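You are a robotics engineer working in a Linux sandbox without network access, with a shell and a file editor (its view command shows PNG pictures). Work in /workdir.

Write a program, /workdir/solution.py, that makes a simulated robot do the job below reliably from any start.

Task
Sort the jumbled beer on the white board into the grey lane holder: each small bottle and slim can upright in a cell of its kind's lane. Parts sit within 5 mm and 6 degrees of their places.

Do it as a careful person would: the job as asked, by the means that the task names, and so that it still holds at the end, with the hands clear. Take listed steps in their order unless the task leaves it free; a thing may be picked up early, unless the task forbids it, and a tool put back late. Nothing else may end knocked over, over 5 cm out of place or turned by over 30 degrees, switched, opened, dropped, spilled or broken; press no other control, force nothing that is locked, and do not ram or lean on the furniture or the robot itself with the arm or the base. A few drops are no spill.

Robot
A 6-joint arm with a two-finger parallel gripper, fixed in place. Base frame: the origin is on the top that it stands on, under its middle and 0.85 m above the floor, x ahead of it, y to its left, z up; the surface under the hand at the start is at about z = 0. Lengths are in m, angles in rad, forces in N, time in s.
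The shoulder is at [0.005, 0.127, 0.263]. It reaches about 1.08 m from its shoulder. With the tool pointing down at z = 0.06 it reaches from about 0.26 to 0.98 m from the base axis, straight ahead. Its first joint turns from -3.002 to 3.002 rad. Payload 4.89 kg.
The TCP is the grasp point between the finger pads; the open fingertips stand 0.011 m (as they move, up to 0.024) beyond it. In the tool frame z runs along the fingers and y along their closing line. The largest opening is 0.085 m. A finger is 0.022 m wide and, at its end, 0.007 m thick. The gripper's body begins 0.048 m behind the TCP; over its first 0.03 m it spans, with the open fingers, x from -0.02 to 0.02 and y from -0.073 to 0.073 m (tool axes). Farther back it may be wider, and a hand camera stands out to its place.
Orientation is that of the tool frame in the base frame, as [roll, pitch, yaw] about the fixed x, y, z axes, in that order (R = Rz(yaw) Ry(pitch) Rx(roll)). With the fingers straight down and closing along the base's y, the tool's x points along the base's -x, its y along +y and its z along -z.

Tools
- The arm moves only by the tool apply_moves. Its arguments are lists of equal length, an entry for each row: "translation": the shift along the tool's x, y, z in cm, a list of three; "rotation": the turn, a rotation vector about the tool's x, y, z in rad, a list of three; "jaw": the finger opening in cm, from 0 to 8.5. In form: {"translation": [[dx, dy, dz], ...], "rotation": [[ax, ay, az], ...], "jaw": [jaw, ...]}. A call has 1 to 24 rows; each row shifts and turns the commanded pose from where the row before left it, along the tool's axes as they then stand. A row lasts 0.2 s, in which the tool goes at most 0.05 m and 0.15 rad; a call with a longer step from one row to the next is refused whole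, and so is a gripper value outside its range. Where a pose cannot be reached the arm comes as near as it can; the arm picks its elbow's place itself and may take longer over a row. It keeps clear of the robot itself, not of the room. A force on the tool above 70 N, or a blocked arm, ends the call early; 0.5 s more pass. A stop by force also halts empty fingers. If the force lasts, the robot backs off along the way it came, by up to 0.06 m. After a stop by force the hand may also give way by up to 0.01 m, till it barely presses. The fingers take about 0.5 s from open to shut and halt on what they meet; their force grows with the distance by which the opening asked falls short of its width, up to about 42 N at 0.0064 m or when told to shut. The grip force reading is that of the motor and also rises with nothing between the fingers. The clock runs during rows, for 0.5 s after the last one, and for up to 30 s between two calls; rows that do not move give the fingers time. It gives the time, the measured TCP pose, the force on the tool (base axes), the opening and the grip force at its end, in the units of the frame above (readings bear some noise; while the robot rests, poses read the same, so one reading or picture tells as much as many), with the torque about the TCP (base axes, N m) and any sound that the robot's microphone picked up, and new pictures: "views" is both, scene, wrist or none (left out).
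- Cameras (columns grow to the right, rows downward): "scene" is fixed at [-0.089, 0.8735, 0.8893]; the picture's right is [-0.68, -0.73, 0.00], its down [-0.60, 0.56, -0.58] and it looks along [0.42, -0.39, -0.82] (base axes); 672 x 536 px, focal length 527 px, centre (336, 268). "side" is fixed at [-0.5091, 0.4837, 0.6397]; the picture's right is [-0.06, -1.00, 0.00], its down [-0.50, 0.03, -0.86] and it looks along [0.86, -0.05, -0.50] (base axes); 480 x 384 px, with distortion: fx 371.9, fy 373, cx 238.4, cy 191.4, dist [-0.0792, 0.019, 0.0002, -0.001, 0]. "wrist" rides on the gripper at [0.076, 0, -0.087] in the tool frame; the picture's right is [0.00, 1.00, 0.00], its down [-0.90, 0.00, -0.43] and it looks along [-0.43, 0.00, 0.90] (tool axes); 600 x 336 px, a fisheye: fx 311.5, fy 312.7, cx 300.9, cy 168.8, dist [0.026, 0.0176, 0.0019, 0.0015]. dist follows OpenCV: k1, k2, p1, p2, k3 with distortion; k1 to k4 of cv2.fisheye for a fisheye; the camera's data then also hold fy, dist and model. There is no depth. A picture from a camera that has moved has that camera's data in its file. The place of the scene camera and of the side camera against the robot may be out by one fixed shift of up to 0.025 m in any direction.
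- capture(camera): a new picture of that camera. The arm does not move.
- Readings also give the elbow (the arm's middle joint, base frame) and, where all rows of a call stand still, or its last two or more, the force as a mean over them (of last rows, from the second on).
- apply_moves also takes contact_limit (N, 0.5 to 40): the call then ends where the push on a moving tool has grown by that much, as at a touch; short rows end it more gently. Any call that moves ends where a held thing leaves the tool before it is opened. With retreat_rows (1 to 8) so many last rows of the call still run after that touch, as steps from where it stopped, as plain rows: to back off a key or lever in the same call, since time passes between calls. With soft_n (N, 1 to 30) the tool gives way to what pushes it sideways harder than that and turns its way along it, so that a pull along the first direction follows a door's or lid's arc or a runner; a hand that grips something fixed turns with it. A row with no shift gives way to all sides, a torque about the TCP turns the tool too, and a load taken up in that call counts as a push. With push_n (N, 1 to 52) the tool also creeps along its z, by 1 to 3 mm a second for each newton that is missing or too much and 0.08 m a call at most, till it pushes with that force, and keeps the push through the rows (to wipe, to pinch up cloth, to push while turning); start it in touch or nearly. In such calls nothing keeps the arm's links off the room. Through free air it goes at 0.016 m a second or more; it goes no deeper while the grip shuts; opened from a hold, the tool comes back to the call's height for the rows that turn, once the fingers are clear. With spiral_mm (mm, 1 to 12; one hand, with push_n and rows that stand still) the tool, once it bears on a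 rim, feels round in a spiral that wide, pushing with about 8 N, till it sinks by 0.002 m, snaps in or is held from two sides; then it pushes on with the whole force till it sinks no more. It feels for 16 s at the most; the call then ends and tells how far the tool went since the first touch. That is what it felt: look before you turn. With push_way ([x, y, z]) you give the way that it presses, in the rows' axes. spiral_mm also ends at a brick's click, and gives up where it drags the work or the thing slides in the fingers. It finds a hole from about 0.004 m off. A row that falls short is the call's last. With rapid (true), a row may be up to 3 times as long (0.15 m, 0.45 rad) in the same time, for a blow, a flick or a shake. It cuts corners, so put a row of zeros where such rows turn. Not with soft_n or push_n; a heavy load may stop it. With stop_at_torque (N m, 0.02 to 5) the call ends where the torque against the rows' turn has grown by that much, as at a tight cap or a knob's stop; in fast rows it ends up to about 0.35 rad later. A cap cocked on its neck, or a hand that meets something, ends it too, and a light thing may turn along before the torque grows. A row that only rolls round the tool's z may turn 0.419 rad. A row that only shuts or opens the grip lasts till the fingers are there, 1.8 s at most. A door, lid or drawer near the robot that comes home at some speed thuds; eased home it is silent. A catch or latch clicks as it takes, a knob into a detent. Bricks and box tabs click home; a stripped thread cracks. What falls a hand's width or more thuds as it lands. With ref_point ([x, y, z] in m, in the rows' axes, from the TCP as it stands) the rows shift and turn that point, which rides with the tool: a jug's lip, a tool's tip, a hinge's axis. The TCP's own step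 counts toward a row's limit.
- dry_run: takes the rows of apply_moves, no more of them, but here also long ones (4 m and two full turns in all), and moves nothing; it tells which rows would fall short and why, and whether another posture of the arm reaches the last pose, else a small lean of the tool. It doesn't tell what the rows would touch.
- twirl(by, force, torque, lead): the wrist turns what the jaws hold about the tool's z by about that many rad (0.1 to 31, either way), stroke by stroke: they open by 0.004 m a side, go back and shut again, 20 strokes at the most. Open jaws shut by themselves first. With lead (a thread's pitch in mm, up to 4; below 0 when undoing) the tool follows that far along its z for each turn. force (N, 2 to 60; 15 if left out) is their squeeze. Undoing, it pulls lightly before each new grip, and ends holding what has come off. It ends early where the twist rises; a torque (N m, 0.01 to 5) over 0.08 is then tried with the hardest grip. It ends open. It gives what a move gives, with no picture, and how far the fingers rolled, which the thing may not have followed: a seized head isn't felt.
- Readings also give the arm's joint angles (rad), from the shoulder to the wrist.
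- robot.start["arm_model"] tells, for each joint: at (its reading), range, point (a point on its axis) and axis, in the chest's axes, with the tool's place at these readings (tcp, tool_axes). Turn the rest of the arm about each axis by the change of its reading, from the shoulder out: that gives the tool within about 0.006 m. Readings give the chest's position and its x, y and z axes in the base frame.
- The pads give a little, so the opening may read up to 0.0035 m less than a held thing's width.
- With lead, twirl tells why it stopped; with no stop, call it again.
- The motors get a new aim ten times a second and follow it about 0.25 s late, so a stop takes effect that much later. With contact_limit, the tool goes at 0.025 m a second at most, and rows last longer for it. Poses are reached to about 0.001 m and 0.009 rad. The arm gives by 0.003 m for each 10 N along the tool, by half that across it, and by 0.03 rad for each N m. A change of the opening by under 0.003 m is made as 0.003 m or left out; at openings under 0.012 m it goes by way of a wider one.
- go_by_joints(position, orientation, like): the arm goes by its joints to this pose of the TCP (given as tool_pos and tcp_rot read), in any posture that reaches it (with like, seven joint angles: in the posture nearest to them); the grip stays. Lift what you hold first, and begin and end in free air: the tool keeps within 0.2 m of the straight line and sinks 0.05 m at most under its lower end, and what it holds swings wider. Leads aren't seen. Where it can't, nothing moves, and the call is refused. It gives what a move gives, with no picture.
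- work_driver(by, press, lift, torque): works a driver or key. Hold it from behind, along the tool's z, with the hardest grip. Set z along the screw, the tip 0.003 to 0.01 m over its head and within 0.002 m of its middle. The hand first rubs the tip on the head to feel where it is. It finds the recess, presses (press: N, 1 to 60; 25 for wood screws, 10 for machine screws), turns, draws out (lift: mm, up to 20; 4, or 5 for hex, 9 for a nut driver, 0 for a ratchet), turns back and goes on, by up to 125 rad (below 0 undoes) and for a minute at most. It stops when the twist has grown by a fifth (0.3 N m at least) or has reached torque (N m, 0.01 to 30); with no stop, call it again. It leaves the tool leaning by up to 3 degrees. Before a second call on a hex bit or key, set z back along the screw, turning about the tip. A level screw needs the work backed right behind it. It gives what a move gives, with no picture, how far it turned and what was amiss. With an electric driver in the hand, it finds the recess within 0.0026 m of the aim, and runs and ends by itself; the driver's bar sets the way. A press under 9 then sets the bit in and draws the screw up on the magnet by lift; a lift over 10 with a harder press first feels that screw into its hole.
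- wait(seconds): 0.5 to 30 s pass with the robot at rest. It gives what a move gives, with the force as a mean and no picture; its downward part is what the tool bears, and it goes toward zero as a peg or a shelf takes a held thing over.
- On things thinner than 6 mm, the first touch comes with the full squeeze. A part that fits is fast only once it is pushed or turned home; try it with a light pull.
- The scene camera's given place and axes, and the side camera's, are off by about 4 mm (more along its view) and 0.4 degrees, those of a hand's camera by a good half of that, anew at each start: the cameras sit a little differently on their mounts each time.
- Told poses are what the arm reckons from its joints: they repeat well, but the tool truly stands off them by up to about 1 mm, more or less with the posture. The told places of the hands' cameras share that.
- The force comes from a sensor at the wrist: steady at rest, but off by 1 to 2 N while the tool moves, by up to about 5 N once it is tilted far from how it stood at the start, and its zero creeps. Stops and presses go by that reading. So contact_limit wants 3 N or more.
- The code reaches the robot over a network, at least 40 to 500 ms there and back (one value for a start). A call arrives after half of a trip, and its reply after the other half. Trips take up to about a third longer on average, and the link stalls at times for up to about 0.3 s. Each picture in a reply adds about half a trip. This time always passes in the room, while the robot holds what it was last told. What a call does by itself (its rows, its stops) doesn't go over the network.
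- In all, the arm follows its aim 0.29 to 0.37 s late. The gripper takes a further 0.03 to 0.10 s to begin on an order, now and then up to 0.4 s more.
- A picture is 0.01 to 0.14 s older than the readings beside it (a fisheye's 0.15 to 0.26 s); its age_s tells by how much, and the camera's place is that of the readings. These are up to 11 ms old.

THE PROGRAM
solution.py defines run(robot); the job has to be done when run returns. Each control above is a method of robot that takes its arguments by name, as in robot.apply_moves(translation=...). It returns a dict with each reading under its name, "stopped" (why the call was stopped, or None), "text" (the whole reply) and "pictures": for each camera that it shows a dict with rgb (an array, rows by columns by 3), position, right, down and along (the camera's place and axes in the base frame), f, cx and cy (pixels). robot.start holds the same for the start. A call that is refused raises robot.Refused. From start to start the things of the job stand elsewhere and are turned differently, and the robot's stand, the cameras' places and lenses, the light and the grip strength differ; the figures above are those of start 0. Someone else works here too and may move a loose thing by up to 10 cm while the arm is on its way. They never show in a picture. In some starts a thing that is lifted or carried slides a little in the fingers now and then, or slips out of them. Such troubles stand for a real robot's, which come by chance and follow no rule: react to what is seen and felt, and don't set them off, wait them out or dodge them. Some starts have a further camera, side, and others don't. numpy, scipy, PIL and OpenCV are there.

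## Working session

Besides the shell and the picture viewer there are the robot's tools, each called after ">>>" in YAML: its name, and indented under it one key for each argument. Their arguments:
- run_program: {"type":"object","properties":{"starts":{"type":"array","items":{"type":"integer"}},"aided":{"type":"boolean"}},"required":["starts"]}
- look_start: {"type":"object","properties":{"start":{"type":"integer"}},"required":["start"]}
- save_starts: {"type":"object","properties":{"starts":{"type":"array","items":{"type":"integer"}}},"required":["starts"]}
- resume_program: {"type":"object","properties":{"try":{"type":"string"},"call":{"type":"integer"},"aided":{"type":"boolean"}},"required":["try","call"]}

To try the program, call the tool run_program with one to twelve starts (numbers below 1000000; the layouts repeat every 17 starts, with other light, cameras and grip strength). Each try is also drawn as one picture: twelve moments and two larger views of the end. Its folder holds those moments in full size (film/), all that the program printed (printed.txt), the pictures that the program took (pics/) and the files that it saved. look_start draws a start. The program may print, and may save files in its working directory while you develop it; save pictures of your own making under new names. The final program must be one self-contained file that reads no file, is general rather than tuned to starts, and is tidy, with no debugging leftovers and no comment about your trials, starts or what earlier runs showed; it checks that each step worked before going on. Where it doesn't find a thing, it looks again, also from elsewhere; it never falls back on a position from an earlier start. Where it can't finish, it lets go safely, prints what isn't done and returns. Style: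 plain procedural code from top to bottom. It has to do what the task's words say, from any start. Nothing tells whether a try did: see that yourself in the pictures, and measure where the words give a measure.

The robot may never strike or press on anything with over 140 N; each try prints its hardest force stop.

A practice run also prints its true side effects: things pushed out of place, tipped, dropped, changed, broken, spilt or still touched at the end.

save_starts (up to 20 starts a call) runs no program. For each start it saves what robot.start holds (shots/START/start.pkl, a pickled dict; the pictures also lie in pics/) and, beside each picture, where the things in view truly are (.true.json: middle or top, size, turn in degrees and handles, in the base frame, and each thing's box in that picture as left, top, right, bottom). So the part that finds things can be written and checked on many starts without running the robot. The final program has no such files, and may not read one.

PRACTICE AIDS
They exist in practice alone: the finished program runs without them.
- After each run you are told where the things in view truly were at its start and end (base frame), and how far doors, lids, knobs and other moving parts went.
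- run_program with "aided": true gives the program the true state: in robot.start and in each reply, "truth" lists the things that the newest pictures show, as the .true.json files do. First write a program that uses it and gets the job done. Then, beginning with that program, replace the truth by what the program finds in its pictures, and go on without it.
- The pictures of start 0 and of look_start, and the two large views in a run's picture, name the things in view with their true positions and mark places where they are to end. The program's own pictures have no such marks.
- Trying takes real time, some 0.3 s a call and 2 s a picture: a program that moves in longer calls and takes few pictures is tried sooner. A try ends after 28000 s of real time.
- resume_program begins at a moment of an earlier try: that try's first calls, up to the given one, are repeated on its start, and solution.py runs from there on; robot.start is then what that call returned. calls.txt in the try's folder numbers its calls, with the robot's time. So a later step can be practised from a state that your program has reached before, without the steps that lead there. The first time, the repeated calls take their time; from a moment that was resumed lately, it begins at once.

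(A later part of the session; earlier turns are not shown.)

```bash
cd /workdir && cat src/f_look.py src/g_job.py
```

```text
# ---------------------------------------------------------------- looking

# Where the hand looks from: its place from the middle of the holder, its heading and its pitch.
LOOKOUTS = [(0.07, 0.0, 0.35, 0.0, 0.35), (0.08, -0.256, 0.37, 0.0, 0.35), (0.21, -0.286, 0.37, 0.0, 0.2),
            (0.21, 0.0, 0.33, 0.0, 0.2), (0.17, 0.25, 0.315, 0.0, 0.2), (0.06, 0.275, 0.335, 0.0, 0.3),
            (0.04, 0.0, 0.245, 0.0, 0.2), (0.0, -0.1, 0.27, 1.57, 0.3), (0.0, 0.12, 0.27, 1.57, 0.3), (-0.02, 0.02, 0.25, 3.0, 0.1)]
MORE_LOOKOUTS = [(0.17, 0.3, 0.28, -1.2, 0.3), (0.24, 0.12, 0.28, 0.8, 0.3), (0.22, -0.14, 0.28, -0.8, 0.3), (0.1, -0.3, 0.28, -1.2, 0.3),
                 (-0.07, -0.13, 0.33, 0.0, 0.35), (-0.2, 0.03, 0.33, 0.0, 0.35), (-0.2, 0.25, 0.33, 0.0, 0.35), (-0.04, 0.29, 0.28, 0.8, 0.3)]
NEARBY, EVERYWHERE = (-0.2, 0.38, -0.44, 0.44), (-0.44, 0.38, -0.44, 0.44)


def look():
    return view_of(arm["robot"].capture(camera="wrist")["pictures"]["wrist"], arm["reply"]["gripper_width"])


def lookout_pose(x, y, z, heading, pitch):
    return pose_of(to_base([x, y, z]), room["rack"][1] @ axes_of(np.array([0, 0, 0, heading, 0, pitch])))


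def look_from(lookouts):
    """Views from those of the lookouts that the hand can get to."""
    return [look() for lookout in lookouts if travel(lookout_pose(*lookout))]


def search_holder():
    """Where the holder roughly is, by the first pictures or else by new ones from a hand that turns on the spot; or None."""
    robot, start = arm["robot"], arm["aim"].copy()
    views = [view_of(picture, OPEN if name == "wrist" else None) for name, picture in sorted(robot.start["pictures"].items())]
    for heading, pitch in ((0.0, 0.0), (0.0, 0.4), (1.2, 0.0), (-1.2, 0.0), (2.4, 0.0), (0.0, 0.0)):
        for view in views:
            score, origin, turn = spot_holder(view)
            if score > 0.3:
                return origin, turn
        pose = np.array([*start[:2], max(start[2], 0.38), start[3] + heading, 0.0, pitch])
        follow([shifted(start, (pose[2] - start[2]) * UP), pose] * int(in_reach(pose[None])[0]), 0.03)
        views = [look(), view_of(robot.capture(camera="scene")["pictures"]["scene"])]
    return None


def holder_shift(views):
    """How far the holder has clearly moved by these views, and how well it fits; its pose is updated."""
    before, fits = room["holder"], []
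    for shift in (1e-5, 0.002, 0.008):
        room["holder"] = before
        fits.append((fit_holder(views, shift), room["holder"]))
    quality, pose = max(fits, key=lambda fit: fit[0])
    room["holder"] = pose if quality > 1.25 * fits[0][0] + 0.02 else before
    return np.linalg.norm(room["holder"][0] - before[0]) + 0.15 * np.linalg.norm(room["holder"][1][0] - before[1][0]), quality


def find_holder_again(views):
    """Follows the holder, also if it now stands somewhere else."""
    quality = holder_shift(views)[1]
    if quality < 0.07:
        before = room["holder"]
        room["holder"] = spot_holder(views[0])[1:]
        if fit_holder(views, 0.004) < max(1.5 * quality, 0.08):
            room["holder"] = before


def survey():
    """Looks at the whole board and finds the holder and the items afresh; the first time also the hand camera's mount."""
    known, views = room["items"], look_from(LOOKOUTS)
    if len(views) < 3:
        raise Upset("the hand can't get over the board")
    if arm["mount"].any():
        find_holder_again(views)
    else:
        if min(fit_holder(views, 0.004, 0.003), fit_holder(views, 0.001, 0.0015)) < 0.06:
            arm["mount"] = np.zeros(6)
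            raise Upset("the holder can't be made out")
        room["rack"] = room["holder"]
    room["items"] = find_items(views, known, NEARBY, 1)
    if len(room["items"]) < len(CELLS):
        room["items"] = find_items(views + look_from(MORE_LOOKOUTS), room["items"] + known, EVERYWHERE, 2)
    for item in room["items"]:
        same = [old for old in known if np.linalg.norm(along(old, 0.5) - along(item, 0.5)) < 0.015] + [{}]
        item.update({key: same[0].get(key, 0) for key in ("stood", "aside", "doubts")}, tried=same[0].get("tried", []))


def doubt(thing, reason):
    """Calls for a new survey, unless surveys have shown this doubt to be idle before."""
    thing["doubts"] = thing.get("doubts", 0) + 1
    if thing["doubts"] <= 2:
        raise Upset(reason)


def check_room(view):
    """Makes sure that the holder and the items in view are where they were."""
    for item in room["items"]:
        others = all_but(item)
        score, count = likeness(item, [view], others)
        if count > 45 and score < 0.07 and likeness(fit_item(item, [view], others, slides(item, 0.0015)), [view], others)[0] < 0.05:
            doubt(item, f"a {item['kind']} is not where it was")
    before = room["holder"]
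    shift, quality = holder_shift([view])
    room["holder"] = before
    if shift > 0.003 and quality > 0.12:
        doubt(room, "the holder has moved")


def measure_item(item, views):
    """Corrects the pose of an item by close views of it."""
    others = all_but(item)
    flat = min(lean(item), abs(lean(item) - np.pi / 2)) < 0.01
    fit = fit_item(item, views, others, slides(item, 0.002) if flat else free_moves(item, 0.002, 0.02))
    score, count = likeness(fit, views, others)
    if count > 45 and score > 0.07:
        item.update(fit)
    elif count > 45:
        doubt(item, f"the {item['kind']} is not where it was")


def sight_load(load):
    """The load as a new picture shows it in the fingers; it may have slid along them or turned about their closing line."""
    view, item = look(), placed(load, arm["pose"])
    closing, axis = axes_of(arm["pose"])[:, 1], item["axis"]
    across, sideways = unit(np.cross(closing, axis)), load["axis"][2] > -0.85
    moves = np.array([[*0.005 * axis, 0, 0, 0], [*(0.007 if sideways else 0.002) * across, 0, 0, 0], [*0.0005 * closing, 0, 0, 0]]
                     + [[*np.cross(way, item["foot"] - arm["pose"][:3]), *way] for way in (0.03 * closing, 0.004 * across)])
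    starts = [0 * axis, -0.008 * axis, -0.018 * axis] + [0.014 * across, -0.014 * across] * int(sideways)
    fits = [item] + [fit_item(dict(item, foot=item["foot"] + start), [view], room["items"], moves, (1.0, 0.3)) for start in starts]
    scores = [likeness(fit, [view], room["items"])[0] for fit in fits]
    return carried(fits[np.argmax(scores)], arm["pose"]) if max(scores) > 0.1 else load


def measure_load(least=0.003):
    """Follows the load's slide in the fingers since it was last seen, if that is over the least. Gives its size."""
    load, before, seen = arm["load"], arm["seen"], sight_load(arm["seen"])
    slid = dict(before, foot=before["foot"] + ((seen["foot"] - before["foot"]) @ before["axis"]) * before["axis"])
    arm["seen"] = now = next(option for option in (before, slid, seen) if difference(option, seen) < least)
    arm["load"] = dict(load, foot=load["foot"] + now["foot"] - before["foot"], axis=unit(load["axis"] + now["axis"] - before["axis"]))
    return difference(now, before)
# ---------------------------------------------------------------- the job

NUDGES = [(0, 0), (0, 0), (-1, 0), (1, 0), (0, -1), (0, 1), (-1, -1), (1, 1), (-1, 1), (1, -1)]


def way_out(pose, back):
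    """The poses on the way back from a grasp or a release to where the empty hand is over all items."""
    corner = backed_off(pose, back, 0.1)
    top = raised(corner[None], hand_balls(OPEN), 0.205)[0]
    return [corner, top] if top[2] > corner[2] else [raised(pose[None], hand_balls(OPEN), 0.205)[0]]


def withdraw():
    if lowest(arm["aim"][None], hand_balls(OPEN))[0] < 0.2:
        follow([shifted(arm["aim"], 0.004 * arm["back"])] + way_out(arm["aim"], arm["back"]), 0.025)
    arm["back"] = UP


def approach(corners):
    for corner in corners:
        if not feel_to(corner, 0.005, 6) and np.linalg.norm((arm["pose"] - corner)[:3]) > 0.005:
            raise Upset("the hand touched something")


def holding():
    return arm["reply"]["gripper_width"] > 0.6 * arm["held"] > 0


def take(plan):
    """Looks at the item from close by and grasps it. False if it needs a new plan."""
    item, grasp = plan["item"], plan["grasp"]
    way = way_out(grasp["pose"], grasp["back"])[::-1]
    if not travel(way[0]):
        room["shunned"].append(way[0])
        return False
    if not confirm(way[1:] + [grasp["pose"]] + plan["carry"] + [plan["setting"]["pose"]]):
        return False
    planned, views = dict(item), [look()]
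    measure_item(item, views)
    check_room(views[0])
    if lean(item) > 0.8 and item["kind"] != "bottle":
        item.update(named(item, views, all_but(item)), kind=item["kind"])
    if difference(item, planned) > 0.006:
        return False
    item["tried"] = item["tried"] + [grasp["pose"]]
    near = backed_off(grasp_pose(item, grasp, grasp["pose"][3]), grasp["back"], 0.045 if lean(item) < 0.8 else 0.065)
    arm.update(back=grasp["back"], jaw=grasp["opening"])
    approach([pose for pose in way[1:] if pose[2] > near[2] + 0.01] + [near])
    send([arm["aim"]])
    views.append(look())
    measure_item(item, views[1:])
    measure_item(item, views)
    if difference(item, planned) > 0.006:
        withdraw()
        return False
    approach([grasp_pose(item, grasp, grasp["pose"][3])])
    load = carried(item, arm["pose"])
    load["foot"][1] -= along(load, grasp["height"] / LENGTH[item["kind"]])[1]
    if abs(set_jaw(0.0) - grasp["width"]) > 0.005:
        set_jaw(grasp["opening"])
        raise Upset(f"the fingers did not close on the {item['kind']}")
    room["items"] = all_but(item)
    seen = sight_load(load)
    arm.update(held=grasp["width"], seen=seen, load=load if difference(seen, load) < 0.0045 and lean(item) % (np.pi / 2) < 0.01 else seen)
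    return True


def plan_anew(places):
    """A plan that brings the load from where it is now to one of the places."""
    grasp = dict(pose=arm["aim"].copy(), width=arm["held"], pitch=0.0, height=0.0, cost=0.0)
    return plan_move(placed(arm["load"], arm["aim"]), [grasp], places, room["items"], 60)


def carry(plan):
    """Lifts the load and takes it to over its place, by a new way if it slides in the fingers. Gives the plan that it went by."""
    follow([plan["carry"][0] + (arm["aim"] - plan["grasp"]["pose"]) * [1, 1, 0, 1, 1, 1]], 0.01)
    arm["back"] = UP
    if measure_load() > 0.005:
        plan = not plan["lay"] and plan_anew([(0.0, plan["setting"]["foot"])])
        if not plan:
            raise Upset(f"the {arm['load']['kind']} has slid in the fingers")
        follow(plan["carry"][:1], 0.01)
    follow(plan["carry"][1:], 0.025)
    return plan


def set_down(plan):
    """Lowers the load until it rests on its place; where it lands on a rim, again and a little to one side."""
    kind, foot, heading = arm["load"]["kind"], plan["setting"]["foot"], plan["setting"]["pose"][3]
    for attempt, nudge in enumerate(NUDGES):
        slide = measure_load(0.0015 if attempt else 0.003)
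        goal = plan["setting"]["pose"] if plan["lay"] else setting_pose(arm["load"], foot, heading)
        if slide > 0.005 and shaft_clearance(goal[None], UP, arm["held"] + RELEASE, room["items"])[0] < 0.001:
            raise Upset(f"the {kind} has slid in the fingers")
        goal = shifted(goal, 0.0025 * room["holder"][1] @ [*nudge, 0])
        follow([shifted(goal, max(arm["aim"][2] - goal[2], 0.03) * UP)], 0.008)
        touched = not feel_to(shifted(goal, -0.014 * UP), 0.0025, 6)
        if not holding():
            raise Upset(f"the {kind} has slipped out of the fingers")
        if touched and arm["pose"][2] > goal[2] + 0.0025:
            measure_load(0.002)
        left = placed(arm["load"], arm["pose"])["foot"][2] - foot[2]
        if touched and left < 0.003 + 0.01 * plan["lay"]:
            return
        follow([shifted(arm["aim"], max(0.03 - left, 0.008) * UP)], 0.008)
        if left > 0.032:
            break
    raise Upset(f"the {kind} won't go down")


def let_go():
    """Opens the fingers a little, draws the hand out and gives the item as it was left."""
    item = dict(placed(arm["load"], arm["pose"]), tried=[], doubts=0)
    if lean(item) < 0.1:
        item = rested(dict(item, axis=UP))
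    room["items"].append(item)
    width, arm["held"] = max(arm["held"], arm["reply"]["gripper_width"]), 0.0
    set_jaw(width + RELEASE)
    withdraw()
    return item


def move_item(plan):
    if take(plan):
        set_down(carry(plan))
        item = let_go()
        item.update(stood=not plan["lay"], aside=plan.get("aside"))
        if abs(arm["aim"][5]) < 0.4:
            view = look()
            measure_item(item, [view])
            check_room(view)


def put_away():
    """Stands the load on a free spot or, failing that, lowers it by touch where it is, and lets go."""
    for _ in range(3):
        try:
            measure_load()
            plan = plan_anew(free_spots(placed(arm["load"], arm["pose"]), room["items"]))
            if plan:
                set_down(carry(plan))
                let_go()
                return
        except Upset:
            if not holding():
                return
    feel_to(shifted(arm["aim"], -lowest(arm["aim"][None], item_balls(arm["load"]))[0] * UP), 0.003, 6)
    let_go()


def recover():
    """Frees the hand after an upset and takes it out from among the items."""
    if holding():
        put_away()
    arm["held"] = 0.0
    withdraw()


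def report():
    """Prints what is done and what is not."""
    done = [cell_of(item) for item in room["items"] if is_sorted(item)]
    print(f"{len(done)} of {len(CELLS)} cells hold an upright item of their lane's kind.")
    for item in room["items"]:
        if not is_sorted(item):
            print(f"Not done: the {item['kind']} at {along(item, 0.5).round(3)} is not in a cell of its lane.")
    if len(room["items"]) < len(CELLS):
        print(f"Not done: no item was found for {len(CELLS) - len(room['items'])} of the cells.")


def run(robot):
    room.update(base=(np.zeros(3), np.eye(3)), shunned=[], items=[], doubts=0)
    arm.update(robot=robot, jaw=OPEN, back=UP, held=0.0, mount=np.zeros(6))
    read(robot.start)
    arm["aim"] = arm["pose"].copy()

    try:
        room["rack"] = room["holder"] = search_holder()
        for view in look_from(LOOKOUTS[:1]) if room["holder"] else []:
            score, origin, turn = spot_holder(view)
            if score > 0.3:
                room["rack"] = room["holder"] = origin, turn
    except (Upset, robot.Refused) as upset:
        print("While looking for the holder:", upset)
    if not room.get("holder"):
        print("Not done: the holder was not found.")
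        return

    moves, upsets, surveyed, checked = 0, 0, False, False
    while moves < 100 and upsets < 20:
        try:
            if not surveyed:
                recover()
                survey()
                surveyed = checked = True
            plan = plan_next()
            if plan:
                moves, checked = moves + 1, False
                move_item(plan)
            elif checked:
                break
            else:
                surveyed = False
        except (Upset, robot.Refused) as upset:
            print("Looking again:", upset)
            upsets, surveyed = upsets + 1, False

    try:
        recover()
        travel(lookout_pose(*LOOKOUTS[0]))
    except (Upset, robot.Refused) as upset:
        print("The hand could not be parked:", upset)
    report()
```

```bash
cd /workdir && cat src/d1_see.py src/d2_holder.py src/d3_items.py
```

```text
# ---------------------------------------------------------------- pictures

def view_of(picture, jaw=None):
    """A picture made ready for measuring; jaw is the finger opening if it is the hand camera's."""
    rgb = np.asarray(picture["rgb"], np.float32)
    u, _, v = np.linalg.svd(np.column_stack([picture["right"], picture["down"], picture["along"]]))
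    view = dict(place=np.array(picture["position"], float), axes=u @ v, on_hand=jaw is not None,
                focal=np.array([picture["f"], picture.get("fy", picture["f"])]), centre=np.array([picture["cx"], picture["cy"]]),
                dist=picture.get("dist"), fisheye=picture.get("model") == "fisheye", free=np.ones(rgb.shape[:2], np.uint8))
    view["light"] = np.log(cv2.GaussianBlur(rgb, (0, 0), 0.7) + 0.1 * rgb.mean() + 2)
    view["grey"] = np.median((view["light"] - view["light"][..., 1:2]).reshape(-1, 3), axis=0) + np.median(view["light"][..., 1])
    view["grain"] = float(np.median(np.linalg.norm(view["light"][:, 2:] - view["light"][:, :-2], axis=-1))) / 2 + 0.002
    if jaw is not None:
        balls = hand_balls(jaw)
        balls = balls[(balls[:, 2] > -0.07) & (balls[:, 1] > jaw / 2)]
        shell = unit(np.array(np.meshgrid(*[[-1.0, 0.01, 1.0]] * 3)).reshape(3, -1).T)
        points = (balls[:, None, :3] + (balls[:, None, 3:] + 0.0005) * shell).reshape(-1, 3)
        for side in (-1, 1):
            outline = project(view, arm["pose"][:3] + (points * [1, side, 1]) @ axes_of(arm["pose"]).T)
            cv2.fillConvexPoly(view["free"], cv2.convexHull(outline.round().astype(np.int32)), 0)
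    view["free"][[0, 1, -2, -1]] = view["free"][:, [0, 1, -2, -1]] = 0
    return view


def eye_of(view):
    """The camera's place and axes, with what is known of the hand camera's mount."""
    mount = arm["mount"] * view["on_hand"]
    return view["place"] + view["axes"] @ mount[:3], view["axes"] @ Rotation.from_rotvec(mount[3:]).as_matrix()


def project(view, points):
    place, axes = eye_of(view)
    local = (points - place) @ axes
    out = np.hypot(local[..., 0], local[..., 1]) + 1e-9
    angle = np.arctan2(out, local[..., 2])
    k = list(view["dist"] if view["dist"] is not None else [0, 0])
    spread = np.minimum(angle, 1.6) if view["fisheye"] else np.tan(np.minimum(angle, 0.9))
    spread = spread * np.polyval(k[:4 if view["fisheye"] else 2][::-1] + [1], spread ** 2)
    return local[..., :2] * (spread / out)[..., None] * view["focal"] + view["centre"]


def sample(image, pixels):
    flat = pixels.reshape(-1, pixels.shape[-2], 2).astype(np.float32)
    values = cv2.remap(image, flat, None, cv2.INTER_LINEAR, borderMode=cv2.BORDER_REPLICATE)
    return values.reshape(pixels.shape[:-1] + image.shape[2:])


def edge_field(view, points, mix=None):
    """The edges on a level grid of points as complex numbers, of a size up to 1, and where the grid is in view.
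    With a mix of colours they point to where there is more of it; without one their angle is twice their normal's."""
    pixels = project(view, points)
    place, axes = eye_of(view)
    ahead = unit(points - place) @ axes[:, 2] > 0.4
    flat, free = sample(view["light"], pixels), cv2.erode(sample(view["free"], pixels) * ahead, None, iterations=2)
    slopes = cv2.Sobel(flat, -1, 0, 1, scale=0.125) + 1j * cv2.Sobel(flat, -1, 1, 0, scale=0.125)
    if mix is not None:
        return free * (slopes @ mix) / (np.abs(slopes @ mix) + 0.05), free
    power = (np.abs(slopes) ** 2).sum(-1)
    return free * (slopes ** 2).sum(-1) / (power + 0.5 * cv2.GaussianBlur(power, (0, 0), 2.0) + 2 * view["grain"] ** 2), free


def agreement(field, points, edges, step):
    """How well the field agrees with the edges at these points (both complex) when they are centred on each of its cells."""
    cells = np.round(np.column_stack([points.real, points.imag]) / step).astype(int)
    half = np.abs(cells).max(0)
    kernel = np.zeros(2 * half + 1, complex)
    np.add.at(kernel, tuple((cells + half).T), edges / len(points))
    return sum(cv2.filter2D(part(field).astype(np.float32), -1, part(kernel), borderType=cv2.BORDER_CONSTANT) for part in (np.real, np.imag))


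def edge_profiles(view, points, tangents, reach):
    """For each point of an outline, the strength of edges along its normal in the picture, and the pixels that it
    moves along that normal for a shift in the room."""
    pixels = project(view, points)
    slopes = np.stack([project(view, points + 1e-4 * way) - pixels for way in np.eye(3)], -1) / 1e-4
    course = unit(np.einsum("nij,nj->ni", slopes, tangents))
    normal = course[:, ::-1] * [1, -1]
    spots = pixels[:, None] + np.arange(-reach, reach + 1)[:, None] * normal[:, None]
    strips = np.stack([sample(view["light"], spots + aside * course[:, None]) for aside in (-2.0, 0.0, 2.0)])
    across = np.gradient(strips.mean(0), axis=1)
    power = (across ** 2 + 1.5 * np.gradient(across, axis=1) ** 2).sum(-1)
    askew = gaussian_filter1d((((strips[2] - strips[0]) / 4) ** 2).sum(-1), 1.0, axis=1)
    size = np.sqrt(power)
    strength = size / (size + 1.5 * gaussian_filter1d(size, 4.0, axis=1) + 3 * np.sqrt(askew) + 2 * view["grain"])
    free = sample(view["free"], spots)
    return free * (strength - 0.2), np.einsum("ni,nij->nj", normal, slopes), free[:, reach]


def settle(profiles, rates, spread):
    """The change of the unknowns, each within about its spread, that brings most outline points onto edges.
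    rates tells by how many pixels each point moves for a change of each unknown."""
    reach, rates = profiles.shape[1] // 2, rates * spread
    rows, offsets = np.arange(len(rates)), np.arange(-reach, reach + 1)
    random = np.random.default_rng(0)
    best, scatter = np.zeros(len(spread)), np.eye(len(spread)) * 0.6
    for blur in (2.5, 1.5, 1.0, 0.7, 0.7):
        tries = best + random.standard_normal((500, len(spread))) @ scatter * (np.arange(500) > 0)[:, None]
        moved = np.clip(np.rint(tries @ rates.T).astype(int) + reach, 0, 2 * reach)
        scores = gaussian_filter1d(profiles, blur, axis=1)[rows, moved].sum(1) - 0.5 * (tries ** 2).sum(1)
        top = tries[np.argsort(-scores)[:25]]
        best, scatter = top[0], (top - top[0])[1:].T @ (top - top[0])[1:] / 24
        scatter = np.linalg.cholesky(scatter + 1e-9 * np.eye(len(spread))).T
    for width in (2.0, 1.5, 1.5, 1.0, 1.0, 1.0, 1.0, 1.0):
        pull = np.maximum(profiles, 0) ** 2 * np.exp(-0.5 * ((offsets - (rates @ best)[:, None]) / width) ** 2)
        weight = pull.sum(1)
        best = np.linalg.solve((rates.T * weight) @ rates + 0.1 * np.eye(len(spread)), rates.T @ (pull @ offsets))
    return best * spread
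# ---------------------------------------------------------------- finding the holder

def holder_lines():
    """Points on the edges of the holder's walls, dividers and labels, and the directions of these edges."""
    lines = [((x, -0.19, WALL_Z), (x, 0.19, WALL_Z)) for x in (0.092, 0.101)]
    for kind, y in LANES.items():
        end = 0.026 if kind == "bottle" else 0.088
        lines += [((-0.088, y + side, WALL_Z), (0.088, y + side, WALL_Z)) for side in (-0.0597, 0.0597)]
        lines += [((x, y - 0.055, z), (x, y + 0.055, z)) for x, z in ((-0.101, 0.0386), (-0.1206, 0.0196))]
        for side in (-0.0034, 0.0034):
            lines += [((-0.088, y + side, DIVIDER_Z), (end, y + side, DIVIDER_Z))]
            lines += [((x + side, y - 0.054, DIVIDER_Z), (x + side, y + 0.054, DIVIDER_Z)) for x in (-0.032, 0.032)]
    points = [np.linspace(a, b, int(np.linalg.norm(np.subtract(b, a)) / 0.006)) for a, b in lines]
    return np.concatenate(points), np.concatenate([unit(np.gradient(line, axis=0)) for line in points])


def spot_holder(view):
    """Where within reach the picture looks most like the holder with its labels to the robot, as (likeness, origin, turn)."""
    points, tangents = holder_lines()
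    step, spots = 0.003, []
    cells = grid((-0.5, 0.95, -0.95, 0.95), step)
    low = points[:, 2] < 0.025
    fields = [edge_field(view, cells + z * UP)[0] for z in (DIVIDER_Z, WALL_Z)]
    for angle in np.arange(120) * np.pi / 60:
        turn = turn_by(angle)
        flat, edges = points @ turn.T @ [1, 1j, 0], -(tangents @ turn.T @ [1, 1j, 0]) ** 2
        score = sum(rows.mean() * agreement(field, flat[rows], edges[rows], step) for field, rows in zip(fields, (low, ~low)))
        score *= cells @ turn[:, 0] > 0
        spots.append((score.max(), cells.reshape(-1, 3)[score.argmax()], turn))
    return max(spots, key=lambda spot: spot[0])


def unhidden(view, points, items):
    """Which of the points are in front of the camera with none of the items in the way."""
    place, axes = eye_of(view)
    rays = points - place
    seen = unit(rays) @ axes[:, 2] > 0.4
    for item in items:
        start = place - item["foot"]
        flat_start, flat_rays = start - (start @ item["axis"]) * item["axis"], rays - np.outer(rays @ item["axis"], item["axis"])
        a, b = (flat_rays ** 2).sum(1) + 1e-12, flat_rays @ flat_start
        for radius, top in HULLS[item["kind"]]:
            square = b ** 2 - a * (flat_start @ flat_start - (radius + 0.001) ** 2)
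            shares = np.clip((-b + np.outer([-1, 1], np.sqrt(np.maximum(square, 0)))) / a, 0, 1)
            heights = start @ item["axis"] + shares * (rays @ item["axis"])
            seen &= ~((shares[1] > shares[0]) & (heights.max(0) > 0) & (heights.min(0) < top + 0.001))
    return seen


def fit_holder(views, shift, mount=0.0):
    """Corrects the holder's pose, by up to about shift, and with mount the hand camera's too. Gives the fit's quality."""
    local, tangents = holder_lines()
    for share in (1.0, 0.3):
        origin, turn = room["holder"]
        points, profiles, rates = to_base(local, "holder"), [], []
        for view in views:
            place, axes = eye_of(view)
            facing = unit(place - points) @ turn @ [-0.7, 0.0, 0.7] > 0.3
            rows = unhidden(view, points, room["items"]) & (facing | (local[:, 0] > -0.1))
            if rows.any():
                profile, rate, free = edge_profiles(view, points[rows], tangents[rows] @ turn.T, 30)
                spin = np.cross(points[rows] - origin, rate)[:, 2:]
                camera = -np.hstack([rate @ axes, np.cross(points[rows] - place, rate) @ axes]) * view["on_hand"]
                profiles.append(profile[free > 0])
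                rates.append(np.hstack([rate[:, :2], spin, camera])[free > 0])
        if sum(map(len, profiles)) < 60:
            return 0.0
        profiles, rates = np.concatenate(profiles), np.concatenate(rates)
        change = settle(profiles, rates, share * np.array([shift, shift, 3 * shift] + [mount + 1e-9] * 3 + [3 * mount + 1e-9] * 3))
        room["holder"] = origin + [*change[:2], 0], turn @ turn_by(change[2])
        arm["mount"] = arm["mount"] + change[3:]
    return float(profiles[np.arange(len(rates)), np.clip(np.rint(rates @ change).astype(int) + 30, 0, 60)].sum() / (len(rates) + 60))
# ---------------------------------------------------------------- finding the items

# Rings that show as edges (radius, height, how far the surface there faces up) and the side's profile (radius, height).
CAN_RINGS = [(0.0248, 0.1347, 0.3), (0.0265, 0.1227, 0.0), (0.027, 0.0085, 0.0), (0.0255, 0.002, -0.3), (0.022, 0.0, -9.0)]
BOTTLE_RINGS = [(0.013, 0.1752, 0.3), (0.0131, 0.1585, 0.1), (0.015, 0.1403, 0.2), (0.027, 0.0927, 0.0), (0.0272, 0.004, 0.0)]
CAN_SIDE = [(0.0268, 0.012), (0.0268, 0.122)]
BOTTLE_SIDE = [(0.0277, 0.008), (0.0277, 0.1), (0.0247, 0.115), (0.0193, 0.128), (0.015, 0.141), (0.013, 0.1585)]
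CERTAIN, SURE, DOUBTFUL = 0.145, 0.12, 0.085
BRIGHT, GREEN, GOLD = np.array([[0.5, 0.0, 0.5], [-1.0, 2.0, -1.0], [1.0, 0.0, -1.0]])


def outline(item, eye):
    """Points on the edges that the item shows to a camera at eye, and the directions of these edges."""
    rings, side = (BOTTLE_RINGS, BOTTLE_SIDE) if item["kind"] == "bottle" else (CAN_RINGS, CAN_SIDE)
    foot, axis = item["foot"], item["axis"]
    level = (eye - foot) @ axis
    out = eye - foot - level * axis + 1e-9
    near, aside = unit(out), unit(np.cross(axis, out))
    points, tangents = [], []
    for index, (radius, height, tilt) in enumerate(rings):
        angles = np.linspace(0, 2 * np.pi, 36, endpoint=False)
        spokes = np.outer(np.cos(angles), near) + np.outer(np.sin(angles), aside)
        ring = foot + height * axis + radius * spokes
        looks = unit(eye - ring)
        rows = ((looks * unit(spokes + tilt * axis)).sum(1) > 0.15) | ((looks @ axis > 0.15) & (index == 0))
        points.append(ring[rows])
        tangents.append(np.cross(axis, spokes[rows]))
    radii, heights = np.transpose(side)
    steps = np.arange(heights[0], heights[-1], 0.005)
    radius = np.interp(steps, heights, radii)
    slope = np.gradient(radius, steps)
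    cosine = (radius + slope * (level - steps)) / np.linalg.norm(out)
    rows = np.abs(cosine) < 0.9
    for sign in (-1, 1):
        spokes = np.outer(cosine[rows], near) + np.outer(sign * np.sqrt(1 - cosine[rows] ** 2), aside)
        points.append(foot + np.outer(steps[rows], axis) + radius[rows, None] * spokes)
        tangents.append(unit(axis + slope[rows, None] * spokes))
    return np.concatenate(points), np.concatenate(tangents)


def item_edges(item, views, others, reach):
    """The edge profiles across the item's visible outline in the views, with their rates for shifts and for turns about its foot."""
    profiles, rates = [np.zeros((0, 2 * reach + 1))], [np.zeros((0, 6))]
    others = [other for other in others if np.linalg.norm(along(other, 0.5) - along(item, 0.5)) < 0.25]
    for view in views:
        points, tangents = outline(item, eye_of(view)[0])
        rows = unhidden(view, points, others)
        rows &= sample(view["free"], project(view, points)) > 0
        if rows.sum() > 8:
            profile, rate, _ = edge_profiles(view, points[rows], tangents[rows], reach)
            profiles.append(profile)
            rates.append(np.hstack([rate, np.cross(points[rows] - item["foot"], rate)]))
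    return np.concatenate(profiles), np.concatenate(rates)


def likeness(item, views, others):
    """How well the item's outline lies on edges, and how many of its points are in view."""
    profiles = item_edges(item, views, others, 10)[0]
    return float(profiles[:, 9:12].max(1).sum() / (len(profiles) + 15)), len(profiles)


def fit_item(item, views, others, moves, rounds=(1.0, 0.35)):
    """The item moved onto the edges in the views, by a mix of the moves (rows of a shift and a turn about its foot)."""
    for share in rounds:
        profiles, rates = item_edges(item, views, others, 30)
        if len(profiles) < 20:
            break
        change = settle(profiles, rates @ moves.T, np.full(len(moves), share)) @ moves
        item = dict(item, foot=item["foot"] + change[:3], axis=Rotation.from_rotvec(change[3:]).apply(item["axis"]))
    return item


def turns_about(item, share, ways):
    """The moves that turn the item by these rotation vectors about a point on its axis."""
    return [[*np.cross(way, item["foot"] - along(item, share)), *way] for way in ways]


def slides(item, shift):
    """The moves of an item that rests on the floor."""
    return np.array([[shift, 0, 0, 0, 0, 0], [0, shift, 0, 0, 0, 0]] + turns_about(item, 0.5, [12 * shift * UP] * (lean(item) > 0.8)))


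def free_moves(item, shift, turn):
    return np.array(list(shift * np.eye(6)[:3]) + turns_about(item, 0.5 if lean(item) > 0.8 else 0.95, turn * np.array(cross_axes(item["axis"]))))


def colours(item, views, others, heights, radius):
    """Log colours (view by view, height by height, all round) on the item's side; NaN where that is out of sight."""
    first, second = cross_axes(item["axis"])
    angles = np.arange(16) * np.pi / 8
    spokes = np.tile(np.outer(np.cos(angles), first) + np.outer(np.sin(angles), second), (len(heights), 1))
    points = item["foot"] + np.outer(np.repeat(heights, 16), item["axis"]) + radius * spokes
    values = []
    for view in views:
        pixels = project(view, points)
        seen = unhidden(view, points, others) & ((unit(eye_of(view)[0] - points) * spokes).sum(1) > 0.3) & (sample(view["free"], pixels) > 0)
        values.append(np.where(seen[:, None], sample(view["light"], pixels) - view["grey"], np.nan))
    return np.reshape(values, (len(views), len(heights), 16, 3))


def typical(values, share=0.5):
    values = values[np.isfinite(values)]
    return float(np.quantile(values, share)) if len(values) > 3 else np.nan


def greenness(item, views, others):
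    return typical(colours(item, views, others, np.linspace(0.05, 0.12 if item["kind"] != "bottle" else 0.1, 8), 0.0265) @ GREEN / 2, 0.7)


def stripe(item, views, others):
    """How strongly a warm stripe shows near the can's foot."""
    warmth = colours(item, views, others, np.linspace(0.02, 0.055, 15), 0.0265) @ [1, 0, -1]
    return np.nan_to_num(typical(warmth.max(1) - np.median(warmth, axis=1)))


def flipped(item):
    return dict(item, foot=along(item, 1.0), axis=-item["axis"])


def outline_peaks(views, points, others, mix, outlines, count):
    """The points of a level grid (with the outline's number) on which one of the outlines fits the overlaid views best."""
    total, weights = 0, 0.05
    for view in views:
        field, free = edge_field(view, points, mix)
        weight = free * np.abs(unit(eye_of(view)[0] - points)[..., 2]) ** 12
        coarse = points[::2, ::2]
        seen = unhidden(view, coarse.reshape(-1, 3), others).reshape(coarse.shape[:2])
        weight *= seen.repeat(2, 0).repeat(2, 1)[:len(points), :points.shape[1]]
        total, weights = total + weight * field, weights + weight
    scores = [agreement(total / weights, flat, edges, 0.002) for flat, edges in outlines]
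    best, which = np.max(scores, 0), np.argmax(scores, 0)
    peaks = map(tuple, np.argwhere((best == maximum_filter(best, 13)) & (best > 0.15)))
    return [(points[peak], which[peak], float(best[peak])) for peak in sorted(peaks, key=lambda peak: -best[peak])[:count]]


def standing_guesses(views, box, others):
    """Rough upright items wherever the views, laid over each other at the height of their tops, show a rim or a cap."""
    cells, spokes, guesses = to_base(grid(box, 0.002)), np.exp(2j * np.pi * np.arange(72) / 72), []
    for kind, mix, ring, count in (("bottle", GOLD, (0.0145 * spokes, -spokes), 7), ("wheat", None, (0.0247 * spokes, spokes ** 2), 24)):
        height = (LENGTH[kind] - 0.001) * UP
        for top, _, rough in outline_peaks(views, cells + floor_under(cells)[..., None] * UP + height, others, mix, [ring], count):
            guesses.append(dict(kind=kind, foot=top - height, axis=UP, rough=rough))
    return guesses


def lying_guesses(views, box, others, least=0.0):
    """Rough lying items wherever the overlaid views show a bright or a green oblong, on the floor or at the least height."""
    cells, turns, guesses = to_base(grid(box, 0.002)), np.exp(1j * np.pi * np.arange(24) / 24), []
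    floor = floor_under(cells)
    cells = cells + np.maximum(np.where(floor == CELL_Z, WALL_Z, floor) + 0.027, least)[..., None] * UP
    side, end = np.linspace(-0.052, 0.052, 27) + 0.0265j, np.linspace(-0.02j, 0.02j, 15) + 0.062
    border, inward = np.concatenate([side, end, -side, -end]), np.repeat([-1j, -1, 1j, 1], [27, 15, 27, 15])
    for kind, mix, count in (("lager", GREEN, 8), ("wheat", BRIGHT + GOLD, 20)):
        for middle, turn, rough in outline_peaks(views, cells, others, mix, [(turn * border, turn * inward) for turn in turns], count):
            axis = np.array([turns[turn].real, turns[turn].imag, 0.0])
            for name, way in [(kind, axis)] + [("bottle", axis), ("bottle", -axis)] * (kind == "lager"):
                guesses.append(dict(kind=name, foot=middle - 0.066 * way, axis=way, rough=rough))
    return guesses


def propped_guesses(views, box, others):
    return lying_guesses(views, np.clip(box, -0.28, 0.28), others, 0.07)


def spine(item):
    return item["foot"] + np.outer(np.linspace(0.02, 0.115, 6), item["axis"])


def overlaps(item, other):
    return item_distance(spine(item), other).min() < RADIUS[item["kind"]] - 0.007


def apart_from(item, items):
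    return [other for other in items if not overlaps(item, other)]


def rested(item):
    """The item moved up or down so that its lowest point is on the floor."""
    sag = RADIUS[item["kind"]] * np.sin(lean(item))
    return dict(item, foot=np.append(item["foot"][:2], floor_under(item["foot"]) + sag))


def tipped(item, direction, angle):
    """The standing item leant by this angle, with its top over the same spot."""
    axis = turn_by(direction) @ [np.sin(angle), 0.0, np.cos(angle)]
    return rested(dict(item, axis=axis, foot=along(item, 1.0) - LENGTH[item["kind"]] * axis))


def propped(item, angle, shift):
    """The lying item shifted along itself and with its top raised by this angle."""
    axis = np.cos(angle) * unit(item["axis"] * [1, 1, 0]) + np.sin(angle) * UP
    return rested(dict(item, axis=axis, foot=along(item, 0.5) + (shift - LENGTH[item["kind"]] / 2) * axis))


def refined(guess, views, others, care):
    """The guess fitted to the views flat on the floor or, with more care and if that fits clearly better, leaning or raised."""
    item = fit_item(guess, views, others, slides(guess, 0.003 if lean(guess) < 0.8 else 0.005))
    item = dict(item, score=likeness(item, views, others)[0])
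    if care:
        starts = [item]
        if lean(item) < 0.8 and item["score"] < SURE:
            starts += [tipped(item, (step + ring / 2) * np.pi / 3, 0.2 + 0.25 * ring) for ring in range(1 + care) for step in range(6)]
        elif care > 1 and item["score"] < CERTAIN:
            ends = [item] if item["kind"] == "bottle" else [item, flipped(item)]
            starts += [propped(end, angle, shift) for end in ends for angle in (0.25, 0.55) for shift in (-0.018, 0.018)]
        fits = [fit_item(start, views, others, free_moves(start, 0.005, 0.1), (1.0, 0.5, 0.2)) for start in starts]
        scores = [likeness(fit, views, others)[0] for fit in fits]
        best = fits[np.argmax(scores)]
        if max(scores) > 1.15 * item["score"] + 0.005 and difference(best, item) > 0.004 and best["foot"][2] > rested(best)["foot"][2] - 0.012:
            item = dict(best, score=max(scores))
    return item


def named(item, views, others):
    """The item with the kind and the way round that its colours tell; None if it is new and too little speaks for it."""
    green = greenness(item, views, others)
    if item["kind"] == "bottle":
        return item if green > 0.04 or np.isnan(green) else None
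    if not np.isnan(green):
        item = dict(item, kind="lager" if green > 0.07 else "wheat")
    dark = typical(colours(item, views, others, np.linspace(0.05, 0.12, 8), 0.0265)[..., 1]) < -0.3
    flaws = int(item["score"] < (SURE if lean(item) > 0.8 else CERTAIN)) + (dark and item["kind"] == "wheat")
    if lean(item) > 0.8:
        marks = [stripe(end, views, others) for end in (item, flipped(item))]
        item = flipped(item) if marks[1] > max(marks[0], 0.05) else item
        flaws += max(marks) < 0.05
    return item if flaws < 2 or "tried" in item else None


def best_of(candidates):
    """The candidates that fit best and have room; a doubtful one only where its lane has a cell to spare."""
    items = []
    for item in sorted(filter(None, candidates), key=lambda item: -item["score"]):
        spare = sum(kind == item["kind"] for kind, _, _ in CELLS) > sum(other["kind"] == item["kind"] for other in items)
        gap = box_distance(spine(item), [RACK, STAND] + [TRAY] * (lean(item) > 0.8)).min()
        roomy = gap > 0.012 and len(apart_from(item, items)) == len(items)
        if roomy and item["score"] > (DOUBTFUL if spare else SURE):
            items.append(item)
    return items


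def taken_by(item, items):
    return any(other["score"] > CERTAIN and item_distance(spine(item)[2:4], other).max() < 0.004 for other in filter(None, items))


def find_items(views, known, box, care):
    """All items that the views show within the box; those known from before are looked for first."""
    candidates = [refined(item, views, apart_from(item, known), 0) for item in known]
    items, finals = best_of(candidates), []
    for guess_at in (standing_guesses, lying_guesses, propped_guesses)[:1 + care]:
        for guess in guess_at(views, box, [item for item in items if item["score"] > SURE]):
            if not taken_by(guess, items):
                item = refined(guess, views, apart_from(guess, items), 0)
                candidates += [item] * (item["score"] > 0.6 * DOUBTFUL or guess["rough"] > 0.55)
        items = best_of([named(item, views, apart_from(item, items)) for item in candidates])
    for item in sorted(candidates, key=lambda item: -item["score"]):
        if not taken_by(item, finals):
            others = apart_from(item, items)
            item = named(item, views, others) or item
            finals.append(named(refined(item, views, others, care * (item["score"] > 0.8 * DOUBTFUL or item["rough"] > 0.45)), views, others))
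    return best_of(finals)
```

```bash
cd /workdir && cat dev/wrap.py dev/vis.py dev/resurvey.py dev/brief.sh dev/build.sh dev/ed.py
```

```text
import pickle, time
LOG=open('log.txt','w')
def log(*a): print(round(arm['reply']['time_s'],1),'#%d'%arm['robot'].n,*a,file=LOG,flush=True)
np.set_printoptions(precision=4,suppress=True,linewidth=200)
REC=[]; STATES=[]
class Proxy:
    def __init__(s,r): s.r=r; s.Refused=r.Refused; s.start=r.start; s.n=0; s.pics=0
    def __getattr__(s,name):
        def call(**kw):
            r=getattr(s.r,name)(**kw); s.n+=1
            if r.get('truth'): arm['truth']=r['truth']
            if name=='capture':
                s.pics+=1
                import copy
                STATES.append(copy.deepcopy(dict(n=s.n,pic=s.pics,room=room,arm={k:v for k,v in arm.items() if k not in('robot','reply')},jaw=arm['reply']['gripper_width'])))
            REC.append(dict(n=s.n,name=name,kw=kw,jaw=arm.get('jaw'),reply={k:v for k,v in r.items() if k!='pictures'}))
            if r.get('stopped') and 'as much as was asked' not in r['stopped']: log('  STOP',r['stopped'][:150])
            if name=='dry_run' and 'every row' not in r['text']: log('  DRY',r['text'][:300])
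            if r.get('heard'): log('  HEARD',r['heard'])
            return r
        return call
def _true(it):
    T=[t for t in arm.get('truth') or [] if t['name'] in KIND]
    if not T: return ''
    t=min(T,key=lambda t:np.linalg.norm(t['centre']-along(it,.5)))
    return 'err %s tilt %d/%d %s'%(np.round((along(it,.5)-t['centre'])*1e3,1),round(np.degrees(lean(it))),t['tilt'],'' if KIND[t['name']]==it['kind'] else 'WRONGKIND')
def _wrap(name,after=None,before=None):
    f=globals()[name]
    def g(*a,**k):
        b=before(*a,**k) if before else None; t=time.process_time()
        try: r=f(*a,**k)
        except Upset as e:
            if not getattr(e,'told',0): e.told=1; log('UPSET in',name,e,arm['pose'],arm['reply']['gripper_width'])
            raise
        if after: after(r,b,time.process_time()-t,*a)
        return r
    globals()[name]=g
def _survey(r,b,t,*a):
    log('SURVEY',len(room['items']),'sorted',sum(map(is_sorted,room['items'])),'holder',room['holder'][0][:2],round(room['holder'][1][1,0],4),'mount',(arm['mount']*1e3).round(1),'cpu',round(t))
    for it in room['items']:
        if not any(difference(it,o)<.003 for o in b): log('     new',it['kind'],along(it,.5),it['axis'].round(2),'sc %.3f'%it['score'],_true(it))
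    for o in b:
        if not any(difference(it,o)<.003 for it in room['items']): log('     gone',o['kind'],along(o,.5),o['axis'].round(2))
_wrap('survey',_survey,lambda:[dict(i) for i in room['items']])
_wrap('plan_next',lambda p,b,t:p and log('PLAN',p['item']['kind'],along(p['item'],.5),'lean %.2f'%lean(p['item']),'g',p['grasp']['pose'][3:].round(2),'->',p['setting']['foot'][:2],p['setting']['pose'][3:].round(2),'cost %.1f'%p['cost'],'LAY'*p['lay'],'ASIDE'*bool(p.get('aside')),'cpu',round(t)))
_wrap('plan_anew',lambda p,b,t,*a:log('  ANEW',p and (p['setting']['foot'][:2],p['setting']['pose'][3:].round(2),round(p['cost'],1))))
_wrap('measure_item',lambda r,b,t,it,v:log('  item',len(v),'moved %.1f'%(difference(it,b)*1e3),'like %.3f %d'%likeness(it,v,all_but(it)),_true(it)),lambda it,v:dict(it))
_wrap('measure_load',lambda r,b,t,*a:log('  load',np.round((arm['load']['foot']-b['foot'])*1e3,1) if r else 'same','w',arm['reply']['gripper_width'],_true(placed(arm['load'],arm['pose']))),lambda *a:dict(arm['load']))
_wrap('feel_to',lambda r,b,t,g,s,f:(not r or s<.004) and log('  feel',r,'left %.1f'%((arm['pose'][2]-g[2])*1e3-14*(s<.004)),arm['reply']['ft_force'],arm['reply']['torque']))
_wrap('travel',lambda r,b,t,g:r or log('  NO TRAVEL',arm['aim'],g))
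_wrap('spot_holder',lambda r,b,t,v:log('spot %.2f'%r[0],r[1],round(r[2][1,0],3)))
_wrap('take',lambda r,b,t,p:log('  took bias',np.round((arm['seen']['foot']-arm['load']['foot'])*1e3,1),_true(placed(arm['load'],arm['pose']))) if r else log('  take: replan'))
for _n in 'check_room carry set_down let_go put_away recover move_item'.split(): _wrap(_n)
_run=run
def run(robot):
    arm['truth']=robot.start.get('truth')
    try: _run(Proxy(robot))
    finally:
        pickle.dump(REC,open('rec.pkl','wb')); pickle.dump(STATES,open('states.pkl','wb'))
import sys,time,json,glob,pickle,os
sys.path.insert(0,'/workdir/dev')
from truth import items_of,layout,KIND
from mont import mont
for p in sorted(glob.glob('/workdir/src/[a-d]*.py')): exec(compile(open(p).read(),p,'exec'))
np.set_printoptions(precision=4,suppress=True,linewidth=200)
NOM=np.array([0.2615,0.4752,0])
def reset():
    room.clear(); arm.clear(); room.update(base=(np.zeros(3),np.eye(3)),rack=(NOM.copy(),np.eye(3)),holder=(NOM.copy(),np.eye(3)),shunned=[],items=[]); arm.update(mount=np.zeros(6))
reset()
def pic(path):
    c=json.load(open(path.replace('.png','.json'))); c['rgb']=cv2.imread(path)[:,:,::-1].copy(); return c
_C={}
def cam_in_tool(folder):
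    if folder not in _C:
        c=json.load(open(folder+'/000_wrist.json'))
        if os.path.exists(folder+'/../start.json'): st=json.load(open(folder+'/../start.json'))
        else:
            n=re.findall(r'(\d+)/pics',folder)[-1]; st=pickle.load(open(f'/workdir/shots/{n}/start.pkl','rb'))
        T=Rotation.from_euler('xyz',st['tcp_rot']).as_matrix()
        _C[folder]=(T.T@(np.array(c['position'])-st['tool_pos']),T.T@np.column_stack([c['right'],c['down'],c['along']]))
    return _C[folder]
def load(path,jaw=0.085,pose=None):
    c=pic(path)
    if 'wrist' in os.path.basename(path):
        if pose is None:
            p,C=cam_in_tool(os.path.dirname(path))
            R=np.column_stack([c['right'],c['down'],c['along']])@C.T
            u,_,v=np.linalg.svd(R); R=u@v
            pose=pose_of(np.array(c['position'])-R@p,R)
        arm['pose']=pose
        v=view_of(c,jaw); v['pose']=pose
    else: v=view_of(c)
    v['rgb']=c['rgb']; v['name']=path; return v
def ortho(v,z,box,res):
    g=to_base(grid(box,res)+z*UP)
    im=sample(v['rgb'][:,:,::-1].copy(),project(v,g)).astype(float)
    return im
def draw(v,pts=(),s=1.0,gain=None,mask=True,col=(0,0,255)):
    im=v['rgb'][:,:,::-1].astype(float); im=im*(gain or 110/im.mean())
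    if mask: im[...,2]+=50*(1-v['free'])
    im=cv2.resize(np.clip(im,0,255).astype(np.uint8),None,fx=s,fy=s,interpolation=cv2.INTER_CUBIC)
    if len(pts):
        for uv in project(v,np.array(pts)):
            cv2.circle(im,tuple(np.round(((uv+.5)*s-.5)*8).astype(int)),5,col,-1,cv2.LINE_AA,3)
    return im
def run_shots(run):
    """(path, pose, jaw, truth, grip force, call number) for each wrist capture of a recorded run."""
    rec=pickle.load(open(f'/workdir/runs/{run}/rec.pkl','rb')); fs=sorted(glob.glob(f'/workdir/runs/{run}/pics/*wrist.png'))[1:]
    out=[]; last=None
    for r in rec:
        if 'tool_pos' in r['reply'] and r['name']!='dry_run': last=r['reply']
        if (r['name']=='capture' and r['kw']['camera']=='wrist') or r['kw'].get('views')=='wrist':
            pose=pose_of(np.array(last['tool_pos'],float),Rotation.from_euler('xyz',last['tcp_rot']).as_matrix(),last['joint angles'][0]-last['joint angles'][6])
            out.append(dict(path=fs[len(out)],pose=pose,jaw=last['gripper_width'],truth=r['reply'].get('truth') or last.get('truth'),force=last['finger_force'],n=r['n']))
    assert len(out)==len(fs),(len(out),len(fs))
    return out
def vload(s): return load(s['path'],s['jaw'],s['pose'])
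def survey_data(n):
    reset(); M=pickle.load(open('/workdir/dev/mounts.pkl','rb'))[n]; arm['mount'],room['holder']=M; room['rack']=M[1]
    return [load(f) for f in sorted(glob.glob(f'/workdir/runs/007_start{n}/pics/*wrist.png'))[1:]],layout(n)
def same(a,b):
    return (a['kind']=='bottle')==(b['kind']=='bottle') and abs(a['axis']@b['axis'])>.9 and np.linalg.norm(along(a,.5)-along(b,.5))<.02
def compare(F,T,off=0):
    out=[]; used=set(); E=[]
    for t in T:
        d=[np.linalg.norm(along(f,.5)-off-along(t,.5)) for f in F]; i=int(np.argmin(d)) if F else 0
        if not F or d[i]>.025: out.append(f"MISSED {t['kind']} {along(t,.5)} lean {lean(t):.2f}"); continue
        f=F[i]; used.add(i); a=np.degrees(np.arccos(np.clip(f['axis']@t['axis'],-1,1))); E.append((d[i]*1e3,f.get('score',0)))
        if f['kind']!=t['kind'] or a>3 or d[i]>.0035: out.append(f"OFF {t['kind']}->{f['kind']} {along(t,.5)} lean {lean(t):.2f}->{lean(f):.2f} d {d[i]*1e3:.1f} ang {a:.0f} sc {f.get('score',0):.3f}")
    out+=[f"PHANTOM {f['kind']} {along(f,.5)} lean {lean(f):.2f} sc {f.get('score',0):.3f}" for i,f in enumerate(F) if i not in used]
    E=np.array(E or [[0,0]])
    return f"n {len(F)} err med {np.median(E[:,0]):.1f} max {E[:,0].max():.1f} minscore {E[:,1].min():.3f}"+''.join('\n    '+o for o in out)
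import copy
class Run:
    def __init__(s,name):
        s.name=name; d=f'/workdir/runs/{name}'; s.states=pickle.load(open(d+'/states.pkl','rb')); s.rec={r['n']:r for r in pickle.load(open(d+'/rec.pkl','rb'))}
        s.files=[f for f in sorted(glob.glob(d+'/pics/*.png'),key=lambda f:int(os.path.basename(f).split('_')[0])) if not os.path.basename(f).startswith('000_')]
        assert len(s.files)==len(s.states),(len(s.files),len(s.states))
        s.log=open(d+'/log.txt').read().splitlines()
    def at(s,n):
        """index of the last picture taken up to call n"""
        return max(i for i,st in enumerate(s.states) if st['n']<=n)
    def restore(s,i):
        st=copy.deepcopy(s.states[i]); room.clear(); room.update(st['room']); arm.clear(); arm.update(st['arm'])
    def view(s,i):
        st=s.states[i]; keep=arm.get('pose'); v=load(s.files[i],st['jaw'],st['arm']['pose']); arm['pose']=keep; return v
    def truth(s,i):
        return [t for t in s.rec[s.states[i]['n']]['reply'].get('truth') or [] if t['name'] in KIND]
    def surveys(s):
        return [int(l.split()[1][1:]) for l in s.log if ' SURVEY ' in l]
    def survey(s,n):
        """views and merged truth of the survey that ended at call n; restores the state (mount and holder as found after it)"""
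        j=s.at(n); i=j
        while i>0 and not np.allclose(s.states[i]['arm']['pose'],[.3315,.475,.35,0,0,.35],atol=.02): i-=1
        s.restore(i)
        for it in room['items']: it.setdefault('tried',[]); it.setdefault('rough',1)
        if j+1<len(s.states) and not arm['mount'].any():
            nx=copy.deepcopy(s.states[j+1]); arm['mount']=nx['arm']['mount']; room['holder']=nx['room']['holder']; room['rack']=nx['room']['rack']
        T={}
        for k in range(i,j+1):
            for t in s.truth(k): T[(t['name'],tuple(np.round(t['centre'],2)))]=t
        T=list({(t['name'],tuple(t['centre'])):t for t in T.values()}.values())
        return [s.view(k) for k in range(i,j+1)],T
def versus(F,T):
    out=[]; used=set(); E=[]
    for t in T:
        d=[np.linalg.norm(along(f,.5)-t['centre']) for f in F]; i=int(np.argmin(d)) if F else 0
        if not F or d[i]>.025: out.append(f"MISSED {t['name']} {t['centre']} tilt {t['tilt']}"); continue
        f=F[i]; used.add(i); E.append((d[i]*1e3,f.get('score',0)))
        if f['kind']!=KIND[t['name']] or abs(np.degrees(lean(f))-t['tilt'])>3 or d[i]>.0035: out.append(f"OFF {t['name']}->{f['kind']} {t['centre']} tilt {t['tilt']}->{np.degrees(lean(f)):.0f} d {(along(f,.5)-t['centre'])*1e3} sc {f.get('score',0):.3f}")
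    out+=[f"PHANTOM {f['kind']} {along(f,.5)} lean {lean(f):.2f} sc {f.get('score',0):.3f}" for i,f in enumerate(F) if i not in used]
    E=np.array(E or [[0,0]])
    return f"n {len(F)}/{len(T)} err med {np.median(E[:,0]):.1f} max {E[:,0].max():.1f} minscore {E[:,1].min():.3f}"+''.join('\n    '+o for o in out)
exec(open('/workdir/dev/vis.py').read())
# usage: resurvey.py [fresh] run[:k,k] ...
fresh='fresh' in sys.argv
for a in sys.argv[1:]:
    if a=='fresh': continue
    name,*ks=a.split(':'); R=Run(name); S=R.surveys()
    for k in (map(int,ks[0].split(',')) if ks else range(len(S))):
        V,T=R.survey(S[k]); t=time.time(); known=[] if fresh else room['items']
        F=find_items(V[:10],known,(-0.2,0.38,-0.44,0.44),1)
        if len(F)<16: F=find_items(V,F+known,(-0.44,0.38,-0.44,0.44),2); print('  (deep)',end='')
        print(name,k,S[k],len(V),'known',len(known),f'{time.time()-t:.0f}s',versus(F,T),flush=True)
for d in "$@"; do echo "== $d"; grep -E "UPSET|SURVEY|NO TRAVEL|DRY|replan|ANEW|gone|STOP|HEARD|ASIDE|LAY| load \[" /workdir/runs/$d/log.txt | sed -e 's/holder \[.*cpu/cpu/' -e 's/; the commanded pose is now the measured one//' | cut -c1-150; echo -n "left: "; grep " feel " /workdir/runs/$d/log.txt | awk '{printf "%s ", $6}'; echo; done
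cd /workdir
python3 - "$1" <<'P'
import glob,sys
s='\n\n\n'.join(open(p).read().strip('\n') for p in sorted(glob.glob('src/*.py')))+'\n'
if sys.argv[1]=='dev': s+="KIND={'small pilsner bottle':'bottle','slim wheat can':'wheat','slim lager can':'lager'}\n"+open('dev/wrap.py').read()
open('solution.py','w').write(s)
P
cd /tmp && python3 -c "import sys; sys.path.insert(0,'/workdir'); import solution"; wc -l /workdir/solution.py; date
def sub(p,a,b):
    p='/workdir/'+p; s=open(p).read(); assert s.count(a)>=1,(p,a); s=s.replace(a,b); open(p,'w').write(s)
def between(p,a,b,new):
    p='/workdir/'+p; s=open(p).read(); i=s.index(a); j=s.index(b,i) if b else len(s); open(p,'w').write(s[:i]+new+s[j:])
```

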